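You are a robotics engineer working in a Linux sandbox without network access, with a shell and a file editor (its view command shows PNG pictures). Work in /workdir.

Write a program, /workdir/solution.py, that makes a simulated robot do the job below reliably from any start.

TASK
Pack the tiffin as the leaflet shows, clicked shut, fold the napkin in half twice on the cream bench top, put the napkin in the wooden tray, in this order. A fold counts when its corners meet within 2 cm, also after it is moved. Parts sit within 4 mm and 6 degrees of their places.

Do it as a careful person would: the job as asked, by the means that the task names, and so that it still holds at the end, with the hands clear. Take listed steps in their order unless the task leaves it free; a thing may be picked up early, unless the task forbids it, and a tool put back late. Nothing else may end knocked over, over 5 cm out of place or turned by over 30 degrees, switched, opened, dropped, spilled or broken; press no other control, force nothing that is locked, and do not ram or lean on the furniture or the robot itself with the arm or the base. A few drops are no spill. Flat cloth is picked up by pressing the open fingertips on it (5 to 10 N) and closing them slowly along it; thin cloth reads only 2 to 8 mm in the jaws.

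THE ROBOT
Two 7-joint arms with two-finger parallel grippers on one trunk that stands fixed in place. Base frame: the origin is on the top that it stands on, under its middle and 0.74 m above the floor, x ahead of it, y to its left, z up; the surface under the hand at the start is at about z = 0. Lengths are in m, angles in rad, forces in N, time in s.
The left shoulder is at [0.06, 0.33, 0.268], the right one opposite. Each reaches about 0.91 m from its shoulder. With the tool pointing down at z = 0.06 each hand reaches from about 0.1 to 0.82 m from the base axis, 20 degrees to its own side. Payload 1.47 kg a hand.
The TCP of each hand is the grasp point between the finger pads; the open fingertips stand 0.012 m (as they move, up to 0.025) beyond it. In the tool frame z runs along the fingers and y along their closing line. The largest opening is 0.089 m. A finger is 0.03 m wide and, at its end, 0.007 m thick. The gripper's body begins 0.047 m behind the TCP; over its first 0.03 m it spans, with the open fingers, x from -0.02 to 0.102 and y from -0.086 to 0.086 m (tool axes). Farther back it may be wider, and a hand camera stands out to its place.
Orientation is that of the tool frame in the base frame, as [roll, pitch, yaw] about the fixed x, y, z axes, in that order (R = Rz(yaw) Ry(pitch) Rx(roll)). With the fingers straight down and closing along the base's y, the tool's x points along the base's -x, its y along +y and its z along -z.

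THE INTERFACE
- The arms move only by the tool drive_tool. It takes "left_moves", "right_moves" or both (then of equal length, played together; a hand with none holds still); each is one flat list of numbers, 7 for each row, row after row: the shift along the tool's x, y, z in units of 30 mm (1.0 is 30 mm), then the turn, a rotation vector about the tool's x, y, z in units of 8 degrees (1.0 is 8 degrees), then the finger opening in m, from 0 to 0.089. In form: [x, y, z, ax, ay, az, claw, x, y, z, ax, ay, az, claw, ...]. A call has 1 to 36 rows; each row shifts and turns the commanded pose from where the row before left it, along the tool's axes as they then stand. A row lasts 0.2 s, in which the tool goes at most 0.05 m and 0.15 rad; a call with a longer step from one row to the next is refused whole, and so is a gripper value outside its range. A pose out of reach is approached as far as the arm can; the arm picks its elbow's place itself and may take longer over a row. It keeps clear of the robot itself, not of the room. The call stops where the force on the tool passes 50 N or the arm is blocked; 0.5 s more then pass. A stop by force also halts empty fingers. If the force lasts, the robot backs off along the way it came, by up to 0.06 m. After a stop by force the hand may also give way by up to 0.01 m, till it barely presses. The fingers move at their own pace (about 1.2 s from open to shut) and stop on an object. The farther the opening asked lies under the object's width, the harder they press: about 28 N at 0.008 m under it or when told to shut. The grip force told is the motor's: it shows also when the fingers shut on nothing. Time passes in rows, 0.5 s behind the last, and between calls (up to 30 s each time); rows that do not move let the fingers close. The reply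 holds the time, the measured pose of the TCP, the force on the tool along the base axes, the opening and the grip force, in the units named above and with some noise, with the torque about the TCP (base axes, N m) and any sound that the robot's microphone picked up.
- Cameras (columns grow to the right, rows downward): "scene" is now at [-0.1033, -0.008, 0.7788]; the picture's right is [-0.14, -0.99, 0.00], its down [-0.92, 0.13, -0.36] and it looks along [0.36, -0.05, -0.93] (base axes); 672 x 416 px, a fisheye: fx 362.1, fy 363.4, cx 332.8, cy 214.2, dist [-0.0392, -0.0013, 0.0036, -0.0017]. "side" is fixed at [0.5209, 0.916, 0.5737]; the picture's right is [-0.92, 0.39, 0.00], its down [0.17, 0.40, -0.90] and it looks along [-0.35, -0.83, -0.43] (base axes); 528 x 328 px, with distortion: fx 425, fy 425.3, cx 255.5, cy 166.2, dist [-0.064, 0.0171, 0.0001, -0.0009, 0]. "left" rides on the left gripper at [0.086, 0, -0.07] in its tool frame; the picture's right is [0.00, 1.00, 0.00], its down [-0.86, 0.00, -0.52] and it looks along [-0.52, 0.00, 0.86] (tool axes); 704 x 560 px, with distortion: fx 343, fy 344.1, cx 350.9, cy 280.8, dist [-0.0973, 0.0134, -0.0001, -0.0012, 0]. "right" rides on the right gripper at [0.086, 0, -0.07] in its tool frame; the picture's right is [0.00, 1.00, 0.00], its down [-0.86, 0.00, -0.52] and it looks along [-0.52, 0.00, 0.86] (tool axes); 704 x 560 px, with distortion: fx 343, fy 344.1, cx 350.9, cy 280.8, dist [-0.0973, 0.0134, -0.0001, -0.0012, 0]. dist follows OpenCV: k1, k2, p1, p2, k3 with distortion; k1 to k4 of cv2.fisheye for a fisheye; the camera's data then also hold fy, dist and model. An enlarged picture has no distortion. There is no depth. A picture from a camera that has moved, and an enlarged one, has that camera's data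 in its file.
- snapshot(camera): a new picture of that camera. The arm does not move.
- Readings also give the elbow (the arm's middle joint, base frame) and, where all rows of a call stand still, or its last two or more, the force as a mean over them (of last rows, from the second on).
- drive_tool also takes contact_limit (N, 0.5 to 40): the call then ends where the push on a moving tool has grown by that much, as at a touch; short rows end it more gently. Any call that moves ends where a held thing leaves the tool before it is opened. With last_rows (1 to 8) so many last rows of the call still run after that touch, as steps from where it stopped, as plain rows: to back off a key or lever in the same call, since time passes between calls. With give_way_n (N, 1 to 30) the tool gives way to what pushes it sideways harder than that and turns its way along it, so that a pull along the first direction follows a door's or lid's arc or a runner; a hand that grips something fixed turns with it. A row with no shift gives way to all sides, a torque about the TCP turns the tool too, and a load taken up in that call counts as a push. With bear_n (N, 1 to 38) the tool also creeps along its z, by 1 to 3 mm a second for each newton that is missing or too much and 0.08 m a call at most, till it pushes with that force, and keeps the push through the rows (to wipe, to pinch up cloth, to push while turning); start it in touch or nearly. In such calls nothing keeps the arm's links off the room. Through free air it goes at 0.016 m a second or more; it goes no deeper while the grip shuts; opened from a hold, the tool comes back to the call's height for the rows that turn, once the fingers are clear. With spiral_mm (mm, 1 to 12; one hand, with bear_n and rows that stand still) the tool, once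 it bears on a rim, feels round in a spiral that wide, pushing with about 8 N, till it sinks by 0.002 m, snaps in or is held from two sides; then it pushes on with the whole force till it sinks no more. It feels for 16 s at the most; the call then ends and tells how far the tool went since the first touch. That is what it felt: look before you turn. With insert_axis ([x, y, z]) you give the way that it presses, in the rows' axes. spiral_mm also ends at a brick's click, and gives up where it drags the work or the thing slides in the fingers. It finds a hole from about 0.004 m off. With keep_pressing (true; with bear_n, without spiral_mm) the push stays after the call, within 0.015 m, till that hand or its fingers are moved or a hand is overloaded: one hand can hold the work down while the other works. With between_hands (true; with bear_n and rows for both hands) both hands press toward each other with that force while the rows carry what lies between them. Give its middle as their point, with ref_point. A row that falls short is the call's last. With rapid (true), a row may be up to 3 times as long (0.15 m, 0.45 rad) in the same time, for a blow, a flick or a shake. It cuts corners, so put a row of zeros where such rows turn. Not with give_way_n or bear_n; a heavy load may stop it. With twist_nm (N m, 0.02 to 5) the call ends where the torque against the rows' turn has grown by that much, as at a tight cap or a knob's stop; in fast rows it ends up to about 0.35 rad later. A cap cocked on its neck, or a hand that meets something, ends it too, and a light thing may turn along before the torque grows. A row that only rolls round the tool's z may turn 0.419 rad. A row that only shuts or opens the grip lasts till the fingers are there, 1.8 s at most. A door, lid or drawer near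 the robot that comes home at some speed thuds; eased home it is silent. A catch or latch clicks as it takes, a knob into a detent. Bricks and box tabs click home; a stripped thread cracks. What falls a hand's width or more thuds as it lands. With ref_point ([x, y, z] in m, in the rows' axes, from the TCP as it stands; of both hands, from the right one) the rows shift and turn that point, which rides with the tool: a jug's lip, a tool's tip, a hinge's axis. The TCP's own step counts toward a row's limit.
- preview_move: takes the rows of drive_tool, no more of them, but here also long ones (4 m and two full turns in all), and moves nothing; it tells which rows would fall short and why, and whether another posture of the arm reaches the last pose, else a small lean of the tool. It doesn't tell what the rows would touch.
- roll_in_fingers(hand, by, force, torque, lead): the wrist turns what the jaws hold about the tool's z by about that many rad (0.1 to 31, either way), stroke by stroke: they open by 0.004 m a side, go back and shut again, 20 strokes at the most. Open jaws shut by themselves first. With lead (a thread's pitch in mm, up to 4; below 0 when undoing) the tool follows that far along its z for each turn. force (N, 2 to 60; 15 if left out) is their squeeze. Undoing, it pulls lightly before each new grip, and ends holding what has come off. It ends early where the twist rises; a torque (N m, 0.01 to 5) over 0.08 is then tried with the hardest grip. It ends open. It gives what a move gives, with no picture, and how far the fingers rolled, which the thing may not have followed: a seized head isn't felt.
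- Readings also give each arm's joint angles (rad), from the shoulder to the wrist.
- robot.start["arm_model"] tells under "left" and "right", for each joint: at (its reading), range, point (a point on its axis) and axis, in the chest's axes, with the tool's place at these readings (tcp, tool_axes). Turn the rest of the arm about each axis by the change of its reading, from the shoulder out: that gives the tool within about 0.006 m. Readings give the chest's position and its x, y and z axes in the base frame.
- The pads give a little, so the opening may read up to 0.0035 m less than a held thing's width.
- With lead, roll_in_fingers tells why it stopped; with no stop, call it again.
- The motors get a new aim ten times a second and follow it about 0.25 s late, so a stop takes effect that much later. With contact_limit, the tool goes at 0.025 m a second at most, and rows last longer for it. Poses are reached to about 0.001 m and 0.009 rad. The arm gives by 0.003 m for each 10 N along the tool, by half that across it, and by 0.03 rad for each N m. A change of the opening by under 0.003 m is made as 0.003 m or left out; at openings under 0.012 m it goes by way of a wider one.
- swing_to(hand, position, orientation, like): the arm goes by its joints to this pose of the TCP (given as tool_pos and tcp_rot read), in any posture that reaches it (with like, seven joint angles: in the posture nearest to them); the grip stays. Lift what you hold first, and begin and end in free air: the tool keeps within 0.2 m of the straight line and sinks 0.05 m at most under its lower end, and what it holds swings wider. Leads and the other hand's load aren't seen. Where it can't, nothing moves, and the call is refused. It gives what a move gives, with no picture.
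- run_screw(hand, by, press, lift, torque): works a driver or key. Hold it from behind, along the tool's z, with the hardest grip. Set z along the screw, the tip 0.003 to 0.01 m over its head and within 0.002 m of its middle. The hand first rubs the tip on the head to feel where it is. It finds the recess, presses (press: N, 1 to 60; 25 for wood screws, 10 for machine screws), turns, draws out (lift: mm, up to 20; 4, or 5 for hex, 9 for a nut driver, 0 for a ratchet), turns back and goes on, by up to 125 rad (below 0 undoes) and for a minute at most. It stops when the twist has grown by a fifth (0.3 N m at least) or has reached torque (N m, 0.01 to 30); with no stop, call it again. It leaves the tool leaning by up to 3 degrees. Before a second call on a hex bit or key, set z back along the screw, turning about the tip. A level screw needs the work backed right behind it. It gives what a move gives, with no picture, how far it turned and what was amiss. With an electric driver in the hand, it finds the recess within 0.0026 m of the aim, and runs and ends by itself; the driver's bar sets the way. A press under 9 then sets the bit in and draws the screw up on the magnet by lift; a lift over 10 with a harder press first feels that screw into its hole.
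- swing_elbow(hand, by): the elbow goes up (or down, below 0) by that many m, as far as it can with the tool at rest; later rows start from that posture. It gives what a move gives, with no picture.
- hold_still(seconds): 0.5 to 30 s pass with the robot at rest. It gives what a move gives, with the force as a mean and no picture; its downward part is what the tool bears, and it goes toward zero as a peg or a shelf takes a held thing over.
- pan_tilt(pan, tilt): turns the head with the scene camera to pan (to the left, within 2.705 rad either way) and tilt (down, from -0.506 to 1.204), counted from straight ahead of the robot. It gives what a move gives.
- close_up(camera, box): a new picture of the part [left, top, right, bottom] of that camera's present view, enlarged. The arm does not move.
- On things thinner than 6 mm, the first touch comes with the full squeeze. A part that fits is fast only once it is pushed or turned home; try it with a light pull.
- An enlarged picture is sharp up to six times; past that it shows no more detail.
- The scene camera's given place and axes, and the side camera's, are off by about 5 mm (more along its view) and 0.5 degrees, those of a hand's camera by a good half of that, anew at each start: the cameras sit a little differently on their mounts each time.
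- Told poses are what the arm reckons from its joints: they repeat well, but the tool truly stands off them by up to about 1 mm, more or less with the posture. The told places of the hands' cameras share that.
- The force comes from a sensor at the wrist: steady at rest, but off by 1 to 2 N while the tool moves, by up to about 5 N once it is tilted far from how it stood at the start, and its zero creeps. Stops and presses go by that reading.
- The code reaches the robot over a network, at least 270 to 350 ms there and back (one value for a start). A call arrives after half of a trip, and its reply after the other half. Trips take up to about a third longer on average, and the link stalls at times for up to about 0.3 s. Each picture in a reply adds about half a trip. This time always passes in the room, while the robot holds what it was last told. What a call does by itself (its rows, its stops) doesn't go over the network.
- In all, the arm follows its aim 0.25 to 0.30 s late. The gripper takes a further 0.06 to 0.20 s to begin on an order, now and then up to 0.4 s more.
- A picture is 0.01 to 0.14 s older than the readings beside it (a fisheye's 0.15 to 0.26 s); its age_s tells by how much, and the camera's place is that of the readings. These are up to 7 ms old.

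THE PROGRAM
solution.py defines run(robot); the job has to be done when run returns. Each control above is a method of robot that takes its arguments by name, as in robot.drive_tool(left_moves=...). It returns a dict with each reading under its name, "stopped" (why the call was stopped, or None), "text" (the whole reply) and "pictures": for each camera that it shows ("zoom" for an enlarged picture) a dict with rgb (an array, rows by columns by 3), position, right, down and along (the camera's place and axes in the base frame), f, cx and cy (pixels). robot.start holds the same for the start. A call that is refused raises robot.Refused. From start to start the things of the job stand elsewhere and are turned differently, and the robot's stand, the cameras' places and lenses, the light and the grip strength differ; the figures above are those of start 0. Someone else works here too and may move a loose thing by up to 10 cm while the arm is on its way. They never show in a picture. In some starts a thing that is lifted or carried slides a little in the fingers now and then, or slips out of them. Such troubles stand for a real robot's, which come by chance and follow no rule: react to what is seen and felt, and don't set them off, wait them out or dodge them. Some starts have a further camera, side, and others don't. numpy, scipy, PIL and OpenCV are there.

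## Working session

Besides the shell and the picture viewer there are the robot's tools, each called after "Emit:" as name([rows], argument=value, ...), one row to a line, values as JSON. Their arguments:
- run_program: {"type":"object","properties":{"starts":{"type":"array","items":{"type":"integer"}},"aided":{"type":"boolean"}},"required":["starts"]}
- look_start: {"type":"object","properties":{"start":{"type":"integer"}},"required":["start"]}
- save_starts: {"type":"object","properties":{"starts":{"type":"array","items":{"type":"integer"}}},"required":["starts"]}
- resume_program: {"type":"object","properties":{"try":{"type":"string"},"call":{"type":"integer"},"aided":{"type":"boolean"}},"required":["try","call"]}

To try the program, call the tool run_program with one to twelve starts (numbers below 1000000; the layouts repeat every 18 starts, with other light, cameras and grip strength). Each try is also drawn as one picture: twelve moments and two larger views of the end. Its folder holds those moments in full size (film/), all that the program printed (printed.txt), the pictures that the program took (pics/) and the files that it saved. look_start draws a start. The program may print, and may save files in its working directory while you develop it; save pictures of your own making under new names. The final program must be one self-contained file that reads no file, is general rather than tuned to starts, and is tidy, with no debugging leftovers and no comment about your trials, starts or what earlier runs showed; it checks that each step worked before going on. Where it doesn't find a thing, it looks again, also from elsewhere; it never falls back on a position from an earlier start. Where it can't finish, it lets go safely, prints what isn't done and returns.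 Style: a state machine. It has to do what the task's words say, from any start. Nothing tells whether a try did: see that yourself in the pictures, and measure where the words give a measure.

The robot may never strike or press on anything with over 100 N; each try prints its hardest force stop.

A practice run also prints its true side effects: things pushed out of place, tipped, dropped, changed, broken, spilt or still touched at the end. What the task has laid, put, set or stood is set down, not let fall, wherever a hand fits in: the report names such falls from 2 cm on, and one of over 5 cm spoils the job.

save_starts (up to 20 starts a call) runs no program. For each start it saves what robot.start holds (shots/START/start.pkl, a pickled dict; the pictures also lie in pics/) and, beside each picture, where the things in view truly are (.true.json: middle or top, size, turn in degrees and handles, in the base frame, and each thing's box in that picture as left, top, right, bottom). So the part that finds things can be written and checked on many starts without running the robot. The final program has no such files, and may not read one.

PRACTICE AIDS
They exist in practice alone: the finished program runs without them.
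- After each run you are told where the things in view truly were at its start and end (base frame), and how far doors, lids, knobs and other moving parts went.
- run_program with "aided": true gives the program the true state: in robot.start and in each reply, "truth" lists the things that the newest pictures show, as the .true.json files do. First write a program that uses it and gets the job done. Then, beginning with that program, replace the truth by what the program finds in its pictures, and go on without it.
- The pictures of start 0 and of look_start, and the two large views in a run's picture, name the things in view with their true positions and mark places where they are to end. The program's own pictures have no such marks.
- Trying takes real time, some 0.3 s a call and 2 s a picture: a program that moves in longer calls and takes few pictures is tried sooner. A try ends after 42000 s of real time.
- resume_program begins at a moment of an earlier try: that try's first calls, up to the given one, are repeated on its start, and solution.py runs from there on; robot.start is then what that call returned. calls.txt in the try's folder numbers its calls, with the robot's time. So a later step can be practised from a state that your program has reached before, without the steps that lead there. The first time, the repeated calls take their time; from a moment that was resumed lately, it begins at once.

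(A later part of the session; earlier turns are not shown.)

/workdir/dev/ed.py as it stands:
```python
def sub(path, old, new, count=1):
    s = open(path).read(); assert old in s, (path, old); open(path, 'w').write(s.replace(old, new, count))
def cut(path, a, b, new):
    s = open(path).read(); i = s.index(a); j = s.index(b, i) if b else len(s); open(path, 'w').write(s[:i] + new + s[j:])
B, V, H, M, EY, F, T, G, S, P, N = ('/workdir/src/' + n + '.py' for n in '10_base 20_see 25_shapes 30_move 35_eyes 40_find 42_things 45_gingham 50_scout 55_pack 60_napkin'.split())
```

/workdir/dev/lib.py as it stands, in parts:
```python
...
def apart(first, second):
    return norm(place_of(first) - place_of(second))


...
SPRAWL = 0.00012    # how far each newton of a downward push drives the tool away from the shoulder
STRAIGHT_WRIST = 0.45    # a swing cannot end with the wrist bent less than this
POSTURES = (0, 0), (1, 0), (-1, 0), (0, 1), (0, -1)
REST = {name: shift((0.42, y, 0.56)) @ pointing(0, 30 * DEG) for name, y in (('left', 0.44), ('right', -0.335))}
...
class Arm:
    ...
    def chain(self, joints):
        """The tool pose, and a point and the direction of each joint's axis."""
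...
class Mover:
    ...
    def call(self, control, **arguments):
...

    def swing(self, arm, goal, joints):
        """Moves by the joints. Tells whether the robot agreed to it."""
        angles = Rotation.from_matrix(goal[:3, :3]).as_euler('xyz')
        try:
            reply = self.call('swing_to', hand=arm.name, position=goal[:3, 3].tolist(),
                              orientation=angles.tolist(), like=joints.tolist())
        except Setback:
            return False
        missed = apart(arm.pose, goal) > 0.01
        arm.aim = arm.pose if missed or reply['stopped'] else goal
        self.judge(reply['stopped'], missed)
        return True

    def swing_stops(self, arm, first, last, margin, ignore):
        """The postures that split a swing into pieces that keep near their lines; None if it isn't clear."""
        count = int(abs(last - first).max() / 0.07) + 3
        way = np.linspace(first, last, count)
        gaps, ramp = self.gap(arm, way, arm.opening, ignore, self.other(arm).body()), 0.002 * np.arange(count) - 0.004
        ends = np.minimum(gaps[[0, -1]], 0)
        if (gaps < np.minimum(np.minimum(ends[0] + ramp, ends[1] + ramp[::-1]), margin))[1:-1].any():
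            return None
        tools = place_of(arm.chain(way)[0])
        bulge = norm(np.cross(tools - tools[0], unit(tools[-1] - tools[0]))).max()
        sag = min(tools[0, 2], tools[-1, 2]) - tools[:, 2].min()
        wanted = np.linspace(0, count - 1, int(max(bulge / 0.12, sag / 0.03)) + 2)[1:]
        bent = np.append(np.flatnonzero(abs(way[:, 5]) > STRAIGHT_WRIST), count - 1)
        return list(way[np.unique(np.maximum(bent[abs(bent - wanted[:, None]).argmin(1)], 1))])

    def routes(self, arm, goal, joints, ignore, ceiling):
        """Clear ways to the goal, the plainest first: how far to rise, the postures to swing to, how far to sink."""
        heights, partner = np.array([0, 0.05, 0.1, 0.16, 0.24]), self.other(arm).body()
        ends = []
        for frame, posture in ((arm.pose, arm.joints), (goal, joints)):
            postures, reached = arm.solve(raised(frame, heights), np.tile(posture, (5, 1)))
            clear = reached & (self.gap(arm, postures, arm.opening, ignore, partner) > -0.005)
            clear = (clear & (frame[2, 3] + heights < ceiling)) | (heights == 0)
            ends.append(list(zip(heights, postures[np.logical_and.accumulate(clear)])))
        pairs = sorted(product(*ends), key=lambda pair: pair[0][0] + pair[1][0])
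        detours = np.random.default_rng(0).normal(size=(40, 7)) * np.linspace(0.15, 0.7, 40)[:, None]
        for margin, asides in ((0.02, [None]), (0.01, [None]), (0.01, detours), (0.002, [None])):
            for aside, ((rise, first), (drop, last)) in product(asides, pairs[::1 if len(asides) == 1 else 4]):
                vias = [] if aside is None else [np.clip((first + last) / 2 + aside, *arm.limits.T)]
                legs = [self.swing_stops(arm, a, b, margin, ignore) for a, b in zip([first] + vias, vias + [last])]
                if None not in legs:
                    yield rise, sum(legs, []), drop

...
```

```bash
cd /workdir; PYTHONPATH=dev python3 - <<'E'
from ed import *
cut(M,"        wanted = np.linspace(0, count - 1","\n    def routes","        return list(np.linspace(first, last, int(max(bulge / 0.12, sag / 0.03)) + 2)[1:])\n")
sub(M,"STRAIGHT_WRIST = 0.45    # a swing cannot end with the wrist bent less than this\n","")
cut(M,"    def swing(self","        missed = apart(arm.pose, goal) > 0.01",'''    def swing(self, arm, goal, joints, splits=2):
        """Moves by the joints, in halves if the whole is refused. Tells whether the robot agreed to it."""
        angles = Rotation.from_matrix(goal[:3, :3]).as_euler('xyz')
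        try:
            reply = self.call('swing_to', hand=arm.name, position=goal[:3, 3].tolist(),
                              orientation=angles.tolist(), like=joints.tolist())
        except Setback:
            half = (arm.joints + joints) / 2
            return splits > 0 and all(self.swing(arm, *stop, splits - 1)
                                      for stop in ((arm.chain(half)[0], half), (goal, joints)))
''')
E
cat src/60_napkin.py src/45_gingham.py
```

```text
# ------------------------------------------------------ folding the napkin
# A hem's frame lies in its middle, with x across the cloth. A pin is the place between the
# fingertips, with x out toward the hem. Ways are rows of (across, height) in a hem's frame.

CORNERS = upright((0, -SIDE / 2), 0), upright((0, SIDE / 2), -np.pi / 2)
SIDES = (-1, -1), (1, 1), (1, -1)
HALF, NIP, SPREAD_DEPTH = 0.128, 0.032, 0.048
END_DEPTH, END_INSET, END_NIP = 0.026, 0.062, 0.042
CREASE_DEPTH, CREASE_NIP = 0.032, 0.05
HANG = (-0.06, 0.3)
SPREAD = [(-0.06, 0.26), (0.215, 0.05)]
ALOFT = (0.15, 0.2)
FOLD = [(0.19, 0.15), (0.045, 0.03), (0.022, 0.008)]
STOW = [(0.19, 0.17), (0.185, 0.135), (0.045, 0.025), (CREASE_DEPTH, 0.012)]


def pin_on(hem, across, height=0.0, roll=0.0, aside=0.0):
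    return hem @ upright(vector(across, aside, height), np.pi) @ turn(Y, roll)


def pin_at(corner, index, depth):
    """Where to pinch the edge that runs off a hem's first or second corner."""
    hem = raised(corner.pose, -corner.pose[2, 3]) @ inverse(CORNERS[index])
    return pin_on(hem, depth, aside=(2 * index - 1) * HALF)


def hem_between(first, second):
    return upright((first + second) * [0.5, 0.5, 0], heading(second - first) - np.pi / 2)


def jaws(pin, side, width=0.0, height=0.0, roll=0.0, lag=0.0):
    """The tool pose with the fingertips along the pin's x; with a lag of 1 the inner one is on the pin."""
    frame = raised(pin, height) @ turn(Y, roll) @ shift(vector(lag * width / 2, 0))
    return by_tips(frame @ pointing(side * np.pi / 2), width)


def eased(arm, pin):
    """The pin leaning toward a far shoulder and away from the other arm's column; level on the bench."""
    point = place_of(pin)
    inward, off = (arm.shoulder - point) * [1, 1, 0], (point - arm.shoulder * [1, -1, 0]) * [1, 1, 0]
    lean = (unit(inward) * np.clip(3 * (norm(inward) - 0.45), 0, 0.6)[..., None]
            + unit(off) * np.clip(3 * (0.24 - norm(off)), 0, 0.25)[..., None])
    return shift(point) @ spin(np.cross(Z, lean) * np.clip(point[..., 2:] / 0.05 - 0.3, 0, 1)) @ turn_of(pin)


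class Folder:
    """Spreads the napkin, folds it and carries it."""

    def __init__(self, mover, eyes):
        self.mover, self.eyes, self.room = mover, eyes, mover.room
        self.sites = {}

    def pinch(self, holds, width, **manner):
        """Bears on the cloth at each hand's pin and side, and closes the fingers along it."""
        def poses(opening, height):
            return {arm: jaws(*hold, opening, height, **manner) for arm, hold in holds.items()}
        self.mover.drive({arm: [poses(width, 0.03)[arm], poses(width, 0.006)[arm]] for arm in holds}, step=0.018)
        widths = [width] * 7 + [*np.linspace(width, 0.012, int(width / 0.004)), 0, 0, 0]
        self.mover.rows({arm: [(poses(some, 0.006)[arm], some) for some in widths] for arm in holds}, bear_n=7.5)
        self.mover.rows({arm: [(goal, 0)] * 3 for arm, goal in poses(0, 0.008).items()})
        self.note('w', [arm.width for arm in holds])
        if min(arm.width for arm in holds) < 0.001:
            raise Setback('the fingers closed on no cloth')

    def midway(self, camera, corner, index):
        """The corner once more, by the stripes halfway along its edge in an enlarged picture."""
        origin = (0.115, 0.001)[::1 - 2 * index]
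        middle = apply(corner.pose, (*np.add(origin, 0.03), 0))
        return Gingham(self.eyes.close_up(camera, middle, 0.06), middle, 0.08).face(corner.pose, corner.hems, origin)

    def look_down(self, point, radius, distance, height=0.002):
        self.mover.rest(self.mover.left)
        view = self.eyes.look_at(self.mover.right, point, radius, distance)
        return Gingham(view, point, radius, height)

    def inspect(self):
        """Looks down on the napkin. Gives its picture and its flat corners."""
        gingham = self.look_down(self.middle, 0.27, 0.42)
        self.middle = gingham.cloth().mean(0) * [1, 1, 0]
        return gingham, [corner for corner in gingham.corners()[:4] if corner.score > 0.65]

    def over_site(self, site, sides, points, half=HALF):
        """Both arms' ways along the points, so far to either side of the site's middle."""
        splay = np.maximum(HALF - half, 0) / 0.15
        return [[jaws(eased(arm, pin_on(site, *point, aside=end * half) @ turn(X, end * splay)), side)
                 for point in points] for arm, end, side in zip(self.mover.arms, (-1, 1), sides)]

    def over_pins(self, pins, sides, heights):
        return [[jaws(eased(arm, raised(pin, height)), side, NIP) for height in heights]
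                for arm, pin, side in zip(self.mover.arms, pins, sides)]

    def best_site(self, sides):
        """Where the spread sheet has most room, with the hands' cameras on these sides."""
        outline = np.vstack([rectangle(0.085 * X, half, SIDE / 2, 12)[:, :3] for half in (0.09, 0.03)])
        x, y, yaw = choices(np.arange(0.14, 0.48, 0.015), self.room.tray[1, 3] + np.arange(0.1, 0.6, 0.015),
                            np.arange(-160, -30, 10) * DEG)
        sites = upright(vector(x, y), yaw)
        sites = sites[self.room.free_top(apply(sites, 0.085 * X)) > 0.08]
        room = np.minimum(self.room.free_top(apply(sites, outline)).min(1), 0.02)
        sites, room = sites[np.argsort(-room)[:600]], np.sort(room)[::-1][:600]
        gaps = self.mover.plan_both(self.over_site(sites, sides, [HANG, *SPREAD, ALOFT, *FOLD]), NIP)[0]
        merits = np.where(gaps > 0, np.minimum(gaps, 0.02) + room + 0.02, -1)
        return sites[merits.argmax()], merits.max()

    def both(self, ways, **options):
        return self.mover.drive(dict(zip(self.mover.arms, ways)), **options)

    def round_trip(self, site, sides, pins, points):
        """Both arms' ways from the site to the pins, and back along the points with the cloth."""
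        ways = zip(self.over_site(site, sides, [HANG]), self.over_pins(pins, sides, (0.2, 0, 0.2)),
                   self.over_site(site, sides, points[:1], np.minimum(apart(*pins) / 2, HALF)),
                   self.over_site(site, sides, points))
        return [sum(way, []) for way in ways]

    def reach_for(self, pins, merits, points, ignore):
        """Brings both hands over the best of these pairs of pins, by way of the site. Gives its number."""
        mover, plans = self.mover, []
        for sides in SIDES:
            site, merit = self.sites.get(sides) or self.sites.setdefault(sides, self.best_site(sides))
            gaps = mover.plan_both(self.over_pins(pins, sides, [0]), NIP + 0.006, ignore)[0]
            some = np.argsort(np.where(gaps > 0, -merits - np.minimum(gaps, 0.02), np.inf))[:300]
            gaps, postures = mover.plan_both(self.round_trip(site, sides, pins[:, some], points), NIP, ignore)
            plans += [(merit + merits[i] + 3 * min(gap, 0.012), i, site, sides, posture)
                      for i, gap, posture in zip(some, gaps, postures) if gap > 0.002 and merit > 0]
        if not plans:
            raise Setback('the hands find no room to take the napkin')
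        _, best, self.site, self.sides, postures = max(plans, key=lambda plan: plan[0])
        mover.rest(mover.left)
        mover.rows({arm: [(arm.aim, NIP)] * 2 for arm in mover.arms})
        for i in (1, 0):
            mover.travel(mover.arms[i], self.over_site(self.site, self.sides, [HANG])[i][0], postures[i])
        self.note('site', mm(self.site[:2, 3]), round(yaw_of(self.site) / DEG), self.sides)
        self.both(self.over_pins(pins[:, best], self.sides, [0.2, 0.12]))
        return best

    def move_along(self, points, **options):
        return self.both(self.over_site(self.site, self.sides, points, self.half), **options)

    def trail(self, pins, points):
        """Pinches the napkin, draws it taut at the first point and lays it down along the others."""
        arms = self.mover.arms
        self.pinch(dict(zip(arms, zip(pins, self.sides))), NIP)
        self.both(self.over_pins(pins, self.sides, [0.2]), step=0.03)
        self.half = min(apart(*pins) / 2, HALF - 0.005)
        self.move_along(points[:1], step=0.03)
        self.half = HALF + 0.015
        taut = self.move_along(points[:1], step=0.001, contact_limit=2.5)
        span = norm(np.subtract(*(apply(arm.pose, finger_length(0) * Z) for arm in arms)))
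        self.half = min(span / 2 - 0.002, HALF + 0.003)
        self.note('hang', taut, round(span / 2, 4))
        self.move_along(points, step=0.015)
        onward = points[-1][0] + np.sign(points[-1][0] - points[-2][0]) * 0.012, points[-1][1]
        ways = self.over_site(self.site, self.sides, [onward], self.half)
        self.mover.rows({arm: [(arm.aim, 0.012), *[(way[0], NIP)] * 4] for arm, way in zip(arms, ways)})
        self.move_along([(onward[0], 0.1), ALOFT, HANG])
        self.middle = apply(self.site, 0.1 * X)
        return taut

    def spread(self, gingham, corners, ignore):
        """Hangs the napkin from two points at its edge, a little below two corners if it can, and lays it out."""
        dice, points = np.random.default_rng(0), gingham.rim(0.02)
        ends = dice.choice(points[self.room.free_top(points, ignore) > 0.02], (2, 150000))
        across = ends[1] - ends[0]
        keep = (norm(across) > 0.11) & (norm(across) < 0.32) & (abs(wrap(heading(across) + 0.5)) < 2)
        ends, across = ends[:, keep], across[keep]
        twists, leans = dice.uniform([[[-0.7]], [[-0.15]]], [[[0.7]], [[0.45]]], (2, 2, len(across)))
        pins = upright(ends, heading(across) + np.pi / 2 + twists) @ turn(X, leans * [[-1], [1]])
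        deep = gingham.at(apply(pins, (SPREAD_DEPTH - 0.012) * X), gingham.mask().astype(np.float32))
        merits = np.minimum(norm(across), 0.25) + (0.02 * deep - 0.01 * twists ** 2 - 0.06 * leans ** 2).sum(0)
        for i, some in enumerate(pins):
            ideals = [pin_at(corner, i, SPREAD_DEPTH) for corner in corners]
            misses = [np.hypot(2 * apart(some, ideal), 0.1 * wrap(yaw_of(some) - yaw_of(ideal))) for ideal in ideals]
            merits -= np.min([np.full_like(merits, 0.2), *misses], axis=0)
        keep = np.argsort(-merits)[:2500]
        pins = pins[:, keep]
        points = [HANG, *SPREAD]
        self.trail(pins[:, self.reach_for(pins, merits[keep], points, ignore)], points)

    def first_fold(self, pair):
        """Lifts the napkin by the middles of two edges, so that its halves hang together, and lays it down."""
        points = [ALOFT, *FOLD]
        *leans, inset = choices((0, 0.2, 0.4), (0, 0.2, 0.4), (0, 0.012))
        manners = [shift(vector(0, end * inset)) @ turn(X, end * lean) for end, lean in zip((-1, 1), leans)]
        pins = np.array([pin_at(corner, i, SIDE / 2) @ manners[i] for i, corner in enumerate(pair)])
        best = self.reach_for(pins, -0.03 * sum(leans) - 0.5 * inset, points, ())
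        held = [self.midway(arm.name, corner, i) for i, (arm, corner) in enumerate(zip(self.mover.arms, pair))]
        self.note('mid', [round(float(k.score), 2) for k in held], mm([apply(inverse(a.pose), place_of(pin_at(b, i, SIDE / 2)))[:2] for i, (a, b) in enumerate(zip(pair, held))]), [l[best] for l in leans])
        self.trail([pin_at(corner, i, SIDE / 2) @ manners[i][best] for i, corner in enumerate(held)], points)
        self.sheet = self.site
        self.look_down(apply(self.site, 0.085 * X), 0.2, 0.32)
        self.note('done')

    def take(self, way, pins, sides, width, roll, merits, complaint, ignore=()):
        """Sweeps the edge at the best of the pins into the fingers, to go on that way. Gives the arm and the choice."""
        way = [jaws(pins, sides, width, 0.1, lag=1), jaws(pins, sides, width, lag=1), *way]
        arm, best, posture = self.mover.choose(way, width, merits, complaint, ignore)
        self.mover.grip(arm, width)
        self.mover.travel(arm, way[0][best], posture)
        self.pinch({arm: (pins[best], sides[best])}, width, roll=roll, lag=1)
        return arm, best

    def second_fold(self):
        """Pinches both layers at one end and lays them on the other end."""
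        corners = np.array([place_of(top.pose) + place_of(low.pose) for top, low in zip(self.tops, self.unders)]) / 2
        ends, sides = choices((0, 1), (1, -1))
        hems = upright(corners * [1, 1, 0], yaw_of(self.sheet)) @ upright(END_INSET * X, np.array([1, -1]) * np.pi / 2)
        pins, landings = pin_on(hems[ends], END_DEPTH), pin_on(hems[1 - ends], END_DEPTH)
        heights = np.sin(np.linspace(0, np.pi, 9)[1:])
        shares = (1 - np.cos(np.linspace(0, np.pi, 9)[1:])) / 2
        arc = [jaws(shift(share * (place_of(landings) - place_of(pins))) @ pins, sides, 0, 0.01 + 0.105 * height)
               for share, height in zip(shares, heights)]
        arm, best = self.take(arc + [jaws(landings, -sides, 0.06, 0.01)], pins, sides, END_NIP, 2 * DEG, 0,
                              'there is no room for the second fold')
        self.mover.go(arm, *[goals[best] for goals in arc], step=0.015)
        self.note('over', arm.name, ends[best], sides[best])
        self.mover.rows({arm: [(arm.aim, width) for width in (0.02, 0.04, 0.06, 0.075, 0.075, 0.075)]})
        self.mover.lift(arm, 0.1)
        end = ends[best]
        self.crease = hems[1 - end] @ upright(SIDE / 2 * X, np.pi)
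        self.middle = apply(self.crease, 0.075 * X)
        gingham = self.look_down(self.middle, 0.14, 0.28, 0.004)
        self.top = gingham.face(self.tops[1 - end].pose, self.unders[end].hems[::-1])
        self.note('done2', round(float(self.top.score), 2), mm(gingham.overhang(self.top)), mm(apply(inverse(self.sheet), place_of(self.top.pose))[:2]))
        x, y, _ = local(self.crease, gingham.cloth())
        self.crease = self.crease @ shift((np.quantile(x[abs(y) < 0.03], 0.005), 0))
        self.note('crease', mm(np.quantile(x[abs(y) < 0.03], 0.005)))

    def stow(self):
        """Takes the folded napkin by its thick crease and trails it into the tray."""
        yaws, sides = choices(np.arange(4) * np.pi / 2, (1, -1))
        places = self.room.tray @ turn(Z, yaws) @ shift((-0.064, 0, TRAY_FLOOR))
        creases = np.broadcast_to(self.crease, places.shape)
        way = [jaws(pin_on(creases, *point), sides) for point in ((0.05, 0.07), (0.09, 0.18))]
        way += [jaws(pin_on(places, *point), sides) for point in STOW]
        arm, best = self.take(way + [jaws(pin_on(places, CREASE_DEPTH), sides, 0.04, 0.012)], pin_on(creases, CREASE_DEPTH),
                              sides, CREASE_NIP, 2.5 * DEG, -0.004 * abs(wrap(yaw_of(places) - yaw_of(creases))),
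                              'there is no way to the tray')
        self.mover.go(arm, *[goals[best] for goals in way[:3]], step=0.025)
        self.note('hung', arm.name)
        self.mover.go(arm, *[goals[best] for goals in way[3:]], step=0.012)
        pin = pin_on(places[best], *STOW[-1])
        self.mover.rows({arm: [(jaws(pin, sides[best], width), width) for width in (0.012, 0.025, 0.04, 0.04, 0.04)]})
        self.mover.lift(arm, 0.1)
        self.middle = apply(places[best], 0.075 * X)
        gingham = self.look_down(self.middle, 0.14, 0.28, TRAY_FLOOR + 0.004)
        top = gingham.face(places[best] @ inverse(self.crease) @ self.top.pose, self.top.hems)
        self.note('done3', round(float(top.score), 2), mm(gingham.overhang(top)))

# ------------------------------------------------------- seeing the napkin

SIDE = 0.30
PERIOD, STRIPE = 0.0311, 0.0105
FIRST_STRIPE = {'red': 0.0, 'white': 0.0202}
HEMS = list(product(FIRST_STRIPE, repeat=2))


def disc(size):
    return cv2.getStructuringElement(cv2.MORPH_ELLIPSE, (size, size))


def stripes_in(image, white):
    """1 on narrow bands that are redder than what lies around them, else 0, whatever the shade."""
    red, green, blue = np.moveaxis(np.log(cv2.GaussianBlur(image, (0, 0), 0.7) / white + 0.08), -1, 0)
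    redness = np.maximum(red - green - np.maximum(green - blue, 0), -0.05).astype(np.float32)
    ground = cv2.morphologyEx(cv2.GaussianBlur(redness, (0, 0), 1.5), cv2.MORPH_OPEN, disc(19))
    return np.clip((redness - cv2.blur(np.minimum(ground, 0.06), (9, 9)) - 0.045) / 0.06, 0, 1)


def on_stripe(distance, hem):
    return abs((distance - FIRST_STRIPE[hem] + PERIOD / 2) % PERIOD - PERIOD / 2) < STRIPE / 2


def corner_pattern(x, y, hems, size=0.062, margin=0.034, outside=0.25):
    """The napkin's corner, lying in the quarter of positive x and y: stripes 1, white and bench below 0."""
    near = (x < size) & (y < size) & (x > -margin) & (y > -margin)
    cloth = np.where(on_stripe(x, hems[0]) | on_stripe(y, hems[1]), 1.0, -1.0)
    return near * np.where((x > 0) & (y > 0), cloth, -outside)


@dataclass
class Corner:
    """A corner of the napkin: its hems run along the pose's x and y; hems tells the colour of each."""
    pose: np.ndarray
    hems: tuple
    score: float

    def precedes(self, other):
        """Whether the other one can be the next corner along this one's y."""
        return self.hems[0] == other.hems[1] and self.hems[1] != other.hems[0]


class Gingham:
    """The napkin's stripes as seen from above."""

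    def __init__(self, view, centre, reach, height=0.002):
        self.grid = level_grid(centre - reach, centre + reach, height, 0.0015)
        image, seen = view.flattened(self.grid)
        self.values, self.seen = (stripes_in(image, view.white) * seen).astype(np.float32), seen.astype(np.float32)

    def at(self, points, image=None):
        image = self.values if image is None else image
        return sample(image, (points[..., :2] - self.grid[0, 0, :2]) / 0.0015)

    def mask(self):
        stripes = cv2.morphologyEx((self.values > 0.5).astype(np.uint8), cv2.MORPH_OPEN, np.ones((2, 2)))
        filled = cv2.morphologyEx(stripes, cv2.MORPH_CLOSE, disc(21))
        _, labels, stats, _ = cv2.connectedComponentsWithStats(filled)
        return labels == 1 + stats[1:, cv2.CC_STAT_AREA].argmax() if len(stats) > 1 else filled > 0

    def cloth(self):
        """The points that the napkin covers."""
        return self.grid[self.mask()]

    def rim(self, depth):
        """Points all round the napkin, so far inside its outline."""
        inner = cv2.distanceTransform(self.mask().astype(np.uint8), cv2.DIST_L2, 5) * 0.0015 > depth
        pixels = np.vstack(cv2.findContours(inner.astype(np.uint8), cv2.RETR_EXTERNAL, cv2.CHAIN_APPROX_NONE)[0])
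        return self.grid[pixels[::6, 0, 1], pixels[::6, 0, 0]] * [1, 1, 0]

    def slide(self, frame, own, weights, reach, swing):
        """The pose near this one at which the weighted points gather the most, and that sum."""
        shifts = level_grid((-reach, -reach), (reach * 1.01, reach * 1.01), 0, reach / 3).reshape(-1, 1, 3)
        frames = frame @ turn(Z, np.linspace(-swing, swing, 7))
        scores = self.at(apply(frames, own)[:, None] + shifts) @ weights
        turned, shifted = np.unravel_index(scores.argmax(), scores.shape)
        return shift(shifts[shifted, 0]) @ frames[turned], scores.max()

    def settle(self, frame, hems):
        """The corner that fits best near this pose. Its score is 1 for a flat corner on a bare top."""
        own = level_grid((-0.034, -0.034), (0.062, 0.062), 0, 0.0013).reshape(-1, 3)
        weights, seen = corner_pattern(own[:, 0], own[:, 1], hems), self.at(apply(frame, own), self.seen) > 0.5
        parts = [seen & part for part in (weights == 1, weights == -1, (own[:, :2] < -0.003).any(1))]
        weights = sum(factor * part / max(part.sum(), 600) for factor, part in zip((1, -1, -2), parts))
        frame, score = self.slide(frame, own, weights, 0.003, 4 * DEG)
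        return Corner(frame, hems, score)

    def face(self, frame, hems, origin=(0.001, 0.001), reach=0.014):
        """The top layer's corner near this pose, by a square of its stripes alone; scored by the least flat patch."""
        own = level_grid(origin, np.add(origin, 0.055), 0, 0.0013).reshape(-1, 3)
        signs = corner_pattern(own[:, 0], own[:, 1], hems, size=1)
        own = own - own.mean(0)
        frame = frame @ shift(np.add(origin, 0.0275))
        for reach, swing in ((reach, 12 * DEG), (0.004, 3 * DEG), (0.0015, 1 * DEG)):
            frame = self.slide(frame, own, signs - signs.mean(), reach, swing)[0]
        values, patches = self.at(apply(frame, own)), (own[:, :2] > 0) @ [1, 2]
        score = min(values[(patches == i) & (signs > 0)].mean() - values[(patches == i) & (signs < 0)].mean()
                    for i in range(4))
        return Corner(frame @ shift(-np.add(origin, 0.0275)), hems, score)

    def overhang(self, corner):
        """How far the lower layers stand out beyond the two hems of this corner."""
        x, y, _ = local(corner.pose, self.cloth())
        return np.array([-np.quantile(np.r_[one[abs(other - 0.02) < 0.03], 0.05], 0.005)
                         for one, other in ((x, y), (y, x))])

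    def search(self, kinds, yaws):
        found = [self.settle(frame, hems) for hems in kinds
                 for _, frame in find_pattern(self.values, self.grid, lambda x, y: corner_pattern(x, y, hems), 0.088,
                                              yaws, count=5)]
        return sorted(found, key=lambda corner: -corner.score)

    def corner_near(self, frame, kinds, reach):
        found = self.search(kinds, yaw_of(frame) + np.arange(-24, 25, 6) * DEG)
        return next((corner for corner in found if apart(corner.pose, frame) < 1.4 * reach), Corner(frame, kinds[0], 0))

    def corners(self):
        """The corners that lie flat and free, the clearest first."""
        kept = []
        for corner in self.search(HEMS, np.arange(0, 360, 6) * DEG):
            if all(apart(corner.pose, other.pose) > 0.05 for other in kept):
                kept.append(corner)
        return kept
```

```bash
cd /workdir; cat dev/e_fold.py dev/e_m4.py dev/e_lay.py dev/e_c.py dev/x_resume.py
```

```text
import traceback
def run(robot):
  global FOLD
  if START >= 18: FOLD = [(0.17 - x, z) for x, z in FOLD]
  m, s, e, f = setup(robot)
  f.middle = np.array(s.t['napkin']['centre']) * [1, 1, 0]
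  for n in range(3):
    try:
        g, cs = f.inspect(); K = np.array(s.t['napkin']['own_corners'])
        print(round(s.time), [(round(float(k.score), 2), int(norm(K - place_of(k.pose)).argmin()), mm(norm(K - place_of(k.pose)).min())) for k in cs], end=' ')
        pairs = [(a, b) for a, b in product(cs, repeat=2) if a.precedes(b) and abs(apart(a.pose, b.pose) - 0.29) < 0.025 and abs(wrap(heading(place_of(b.pose) - place_of(a.pose)))) < 1.5]
        if n and pairs:
            f.first_fold(pairs[0]); return
        f.spread(g, cs, () if n else ['tiffin']); print()
    except Exception as x:
        print('EXC', [l.split('line ')[1] for l in traceback.format_exc().splitlines() if 'solution.py' in l][1:4], str(x)[:150])
        return
def strip(s):
    K = s.corners(); hem = hem_between((K[1] + K[2]) / 2, (K[0] + K[3]) / 2); hem = hem @ shift((0, CENTRE[0] * apply(inverse(hem), (K[0] + K[1]) / 2)[1], 0))
    sign = np.sign(apply(inverse(hem), np.array(s.t['napkin']['centre']))[0])
    return hem @ shift((sign * 0.075, 0, 0)), sign
def show(tag, s, frame):
    c = apply(inverse(frame), s.corners()); print(tag, str(mm(c)).replace(' ', ''), mm(spread(c)), end='; ')
def m2(m, s, f, nip, force, centre, half=0.054, pull=0.001):
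    del m.room.tubes['tiffin']; CENTRE[0] = centre
    mid, sign = strip(s)
    line = mid @ turn(Z, np.pi / 2)
    if line[1, 1] > 0: line = line @ turn(Z, np.pi)
    a, b, lay, slide, yaw = choices((0.05, 0.15, 0.25, 0.35), (0.05, 0.15, 0.25, 0.35), (1, -1), (0, -0.04, 0.04), (0, -0.3, 0.3))
    site = line @ upright(vector(slide, 0), yaw)
    def ways(frame, points, half, width=0.0):
        return [[jaws(pin_on(frame, x, z, aside=end * half) @ turn(X, end * lean), side, width) for x, z in points] for end, lean, side in zip((-1, 1), (a, b), (1, -1))]
    LAY = [(lay * (x - 0.085), z) for x, z in [(0.21, 0.17), (0.21, 0.145), (0.16, 0.132), (0.11, 0.112), (0.075, 0.08), (0.05, 0.04), (0.006 + nip / 2, 0.008)]]
    way = [u + v for u, v in zip(ways(line, [(0, 0.2), (0, 0), (0, 0.2)], half, nip), ways(site, LAY, half + pull))]
    gaps, postures = m.plan_both(way, nip)
    best = best_of(gaps, np.minimum(gaps, 0.01) - 0.03 * (a * a + b * b) - 0.02 * abs(slide) - 0.003 * abs(yaw), 'no room')
    pick = lambda w: [[g[best] for g in u] for u in w]
    m.rest(m.left); m.rows({arm: [(arm.aim, nip)] * 2 for arm in m.arms})
    for i in (1, 0): m.travel(m.arms[i], way[i][0][best], postures[best, i])
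    f.both(pick(ways(line, [(0, 0.1)], half, nip)))
    pins = [(pin_on(line, 0, aside=end * half) @ turn(X, end * lean[best]), side) for end, lean, side in zip((-1, 1), (a, b), (1, -1))]
    pinch(m, dict(zip(m.arms, pins)), nip, force); show('pinched', s, line)
    f.both(pick(ways(line, [(0, 0.2)], half + pull)), step=0.02)
    f.both(pick(ways(site, LAY, half + pull)), step=0.015)
    end = LAY[-1][0] - lay * (nip / 2 - 0.004)
    m.rows({arm: [(arm.aim, 0.012), *[(w[0], NIP)] * 4] for arm, w in zip(m.arms, pick(ways(site, [(end, 0.008)], half + pull)))})
    f.both(pick(ways(site, [(end, 0.1)], half + pull))); show('done', s, site[best])
    f.look_down(place_of(site[best]), 0.13, 0.28)
CENTRE = [0]
def wrench(m):
    r = m.last; return {arm: (np.array(r[arm.name + '_force']), np.array(r[arm.name + '_torque'])) for arm in m.arms}
def pinch(m, holds, nip, force):
    call = m.call
    def spy(control, **kw):
        m.last = call(control, **kw); return m.last
    m.call = spy
    poses = lambda o, h: {arm: jaws(*hold, o, h) for arm, hold in holds.items()}
    m.drive({arm: [poses(nip, 0.03)[arm], poses(nip, 0.006)[arm]] for arm in holds}, step=0.018)
    m.rows({arm: [(arm.aim, nip)] * 2 for arm in holds}); zero = wrench(m)
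    def balance():
        out = []
        for arm, (F, T) in wrench(m).items():
            F, T = (arm.pose[:3, :3].T @ (a - b) for a, b in zip((F, T), zero[arm])); out.append((round(float(-F[2]), 1), mm((T[0] + 0.024 * F[1]) / (F[2] - 1e-6))))
        return out
    m.rows({arm: [(arm.aim, nip)] * 8 for arm in holds}, bear_n=force, keep_pressing=True)
    try: m.rows({arm: [(arm.aim, w) for w in [nip, nip, *np.linspace(nip, 0.012, int(nip / 0.004)), 0, 0, 0]] for arm in holds}, bear_n=force)
    except Slipped: print('LEFT', [arm.width for arm in holds], end=' ')
    m.rows({arm: [(goal, 0)] * 3 for arm, goal in poses(0, 0.008).items()}); print([arm.width for arm in holds], end=' ')
def run(robot):
    try:
        m, s, e, f = resumed(robot); f.note = lambda *a: print(*a, end='; ')
        m2(m, s, f, *VARIANTS[RUN])
    except Exception: print(traceback.format_exc()[-400:])
VARIANTS = {71: (0.062, 8, 1), 72: (0.062, 8, 1), 73: (0.062, 8, 1.6), 74: (0.062, 8, 0.6)}
def show(tag, s, frame):
    c = apply(inverse(frame), s.corners()); print(tag, str(mm(c)).replace(' ', ''), mm(spread(c)), end='; ')
def run(robot):
    try:
        m, s, e, f = resumed(robot); del m.room.tubes['tiffin']
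        R_, H = VARIANTS[RUN]
        tips = [apply(a.pose, finger_length(0) * Z) for a in m.arms]; half = norm(tips[0] - tips[1]) / 2
        x, y, yaw = choices(np.arange(0.16, 0.46, 0.015), m.room.tray[1, 3] + np.arange(0.15, 0.7, 0.015), np.arange(130, 240, 10) * DEG)
        sites = upright(vector(x, y), yaw)
        room = m.room.free_top(apply(sites, rectangle(-0.05 * X, 0.125, 0.085, 12)[:, :3])).min(1); sites, room = sites[room > 0], room[room > 0]
        pts = [(-0.165, 0.2, 0), (-0.165, 0.145, 0), (-0.125, 0.128, 0.2 * R_), (-0.075, 0.1, 0.5 * R_), (-0.025, 0.06, 0.85 * R_), (0.01, H + 0.01, R_), (0.055, H, R_)]
        at = lambda px, pz, r, w=0.0: [by_tips(sites @ shift(vector(px, e * half, pz)) @ turn(Y, r) @ turn(X, -e * a) @ pointing(e * np.pi / 2), w) for e, a in ((-1, 0.15), (1, 0.25))]
        ways = [[arm.aim] + [at(*p)[i] for p in pts] + [raised(at(*pts[-1])[i], 0.08)] for i, arm in enumerate(m.arms)]
        g, _ = m.plan_both(ways, 0.016); best = best_of(g, np.minimum(g, 0.01) + np.minimum(room, 0.01), 'no room'); site = sites[best]
        print((g > 0).sum(), mm(g[best]), mm(site[:2, 3]), round(yaw_of(site) / DEG))
        for p in pts:
            f.both([[w[best]] for w in at(*p)], step=0.015)
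            if p[1] < 0.05: show(mm(p[1]), s, site)
        m.call('snapshot', camera='left'); m.rows({arm: [(arm.aim, w) for w in (0.012, 0.016, 0.016, 0.016)] for arm in m.arms})
        f.both([[arm.aim @ shift(-0.035 * Z)] for arm in m.arms], step=0.008)
        f.both([[raised(arm.aim, 0.06)] for arm in m.arms]); show('done', s, site); m.call('snapshot', camera='left')
    except Exception: print(traceback.format_exc()[-400:])
VARIANTS = {78: (0.2, 0.03)}
def show(tag, s, frame):
    c = apply(inverse(frame), s.corners()); print(tag, str(mm(c - c.mean(0) * [1, 1, 0])).replace(' ', ''), mm(spread(c)), end='; '); return c
def sweep(m, arm, pin, side, width, roll=0.0, force=7.5):
    at = lambda w, h: jaws(pin, side, width, h, roll=roll) @ shift(vector(0, 0)) if False else jaws(pin @ shift((w / 2, 0, 0)), side, width, h, roll)
    m.go(arm, at(width, 0.03), at(width, 0.008), step=0.018)
    try: m.rows({arm: [(at(w, 0.008), w) for w in [width] * 8 + [*np.linspace(width, 0.012, int(width / 0.004)), 0, 0, 0]]}, bear_n=force)
    except Slipped: print('LEFT', end=' ')
    m.rows({arm: [(jaws(pin, side, 0, 0.008), 0)] * 3}); print('w', arm.width, end=' ')
def carry(m, s, f, u, v, kind, depth, lift):
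    del m.room.tubes['tiffin']; arm = m.right
    K = s.corners(); u = towards(u * DEG); v = np.cross(Z, u) * v
    g = f.look_down(K.mean(0) * [1, 1, 0] - 0.075 * (u + v), 0.13, 0.28); P = g.cloth()
    lo_u, lo_v = np.quantile(P @ u, 0.004), np.quantile(P @ v, 0.004); centre = (lo_u + 0.075) * u + (lo_v + 0.075) * v
    N = upright(centre, heading(u)); show('before', s, N)
    grip = upright((-0.075 + depth, 0), np.pi) if kind == 'edge' else turn(Z, heading(np.array([1, np.cross(u, v)[2], 0]))) @ upright((-0.106 + depth, 0), np.pi)
    width = depth + 0.018
    T = m.room.tray @ turn(Z, np.arange(4) * np.pi / 2); out = (T @ grip)[:, :3, 0]
    T = T[np.argmin(out[:, 1] + (0.1 * out[:, 0] if kind != 'edge' else 0))]
    A = upright(centre, yaw_of(T)); sides = np.array([1, -1])
    stages = [(blend(N, A, k), 0.008) for k in (0.25, 0.5, 0.75, 1)] + [(blend(A, T, k), z) for k, z in ((0.15, lift * 0.8), (0.35, lift), (0.7, lift), (1, 0.014))]
    way = [jaws(N @ grip @ shift((width / 2, 0, 0)), sides, width, z) for z in (0.1, 0.0)] + [jaws(raised(F, -F[2, 3]) @ grip, sides, 0, z) for F, z in stages]
    gaps, postures = m.plan(arm, way, width, ('tray',)); best = best_of(gaps, gaps, 'no room'); side = sides[best]
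    m.grip(arm, width); m.travel(arm, way[0][best], postures[best])
    sweep(m, arm, N @ grip, side, width, 2 * DEG); show('pinched', s, N); m.call('close_up', camera='right', box=[231, 220, 471, 460])
    m.go(arm, *[w[best] for w in way[2:6]], step=0.012); show('turned', s, A)
    m.go(arm, *[w[best] for w in way[6:8]], step=0.012); f.eyes.look('scene'); f.eyes.close_up('scene', place_of(blend(A, T, 0.4)), 0.17)
    m.go(arm, *[w[best] for w in way[8:]], step=0.012); show('in', s, T)
    end = raised(T, -T[2, 3]) @ grip
    m.rows({arm: [(jaws(end @ shift((w / 2 + k, 0, 0)), side, w, 0.014), w) for w, k in ((0.012, 0), (0.02, 0), (0.025, 0), (0.025, 0), (0.025, 0.008), (0.025, 0.016))]})
    m.lift(arm, 0.1); show('done', s, T); m.grip(arm, OPEN); f.look_down(place_of(T), 0.15, 0.28)
def run(robot):
    try:
        m, s, e, f = resumed(robot); carry(m, s, f, *VARIANTS[RUN])
    except Exception: print(traceback.format_exc()[-400:])
VARIANTS = {69: (-10, -1, 'edge', 0.028, 0.05), 70: (-10, 1, 'corner', 0.04, 0.055)}
import pickle, traceback
RUN = int(os.getcwd().split('/')[-1][:3])
def resumed(robot):
    s0 = pickle.load(open(f'/workdir/shots/{START % 18}/start.pkl', 'rb'))
    st = dict(s0); st.update({k: v for k, v in robot.start.items() if k not in ('pictures', 'truth')})
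    sys_t = {}
    import glob, json
    for f in glob.glob(f'/workdir/shots/{START % 18}/pics/*.true.json'):
        for t in json.load(open(f))['things']: sys_t[t['name']] = t
    sys_t.update({t['name']: t for t in robot.start.get('truth', []) if t['name'] == 'napkin'})
    st['truth'] = list(sys_t.values()); robot.start = st
    m, s, e, f = setup(robot)
    for arm in m.arms: arm.opening = 0.0 if arm.width < 0.01 else arm.opening
    return m, s, e, f
def release(m, holds, widths, height, force=None, roll=0.0):
    m.drive({arm: [jaws(*hold, 0, height, roll)] for arm, hold in holds.items()}, step=0.01)
    opt = dict(bear_n=force) if force else {}
    m.rows({arm: [(jaws(*hold, w, height, roll), w) for w in widths] for arm, hold in holds.items()}, **opt)
    m.drive({arm: [jaws(*hold, arm.opening, 0.08, roll)] for arm, hold in holds.items()}, step=0.02)
def ramp(w): return [0, 0, 0] + list(np.arange(0.012, w, 0.006)) + [w, w, w]
```

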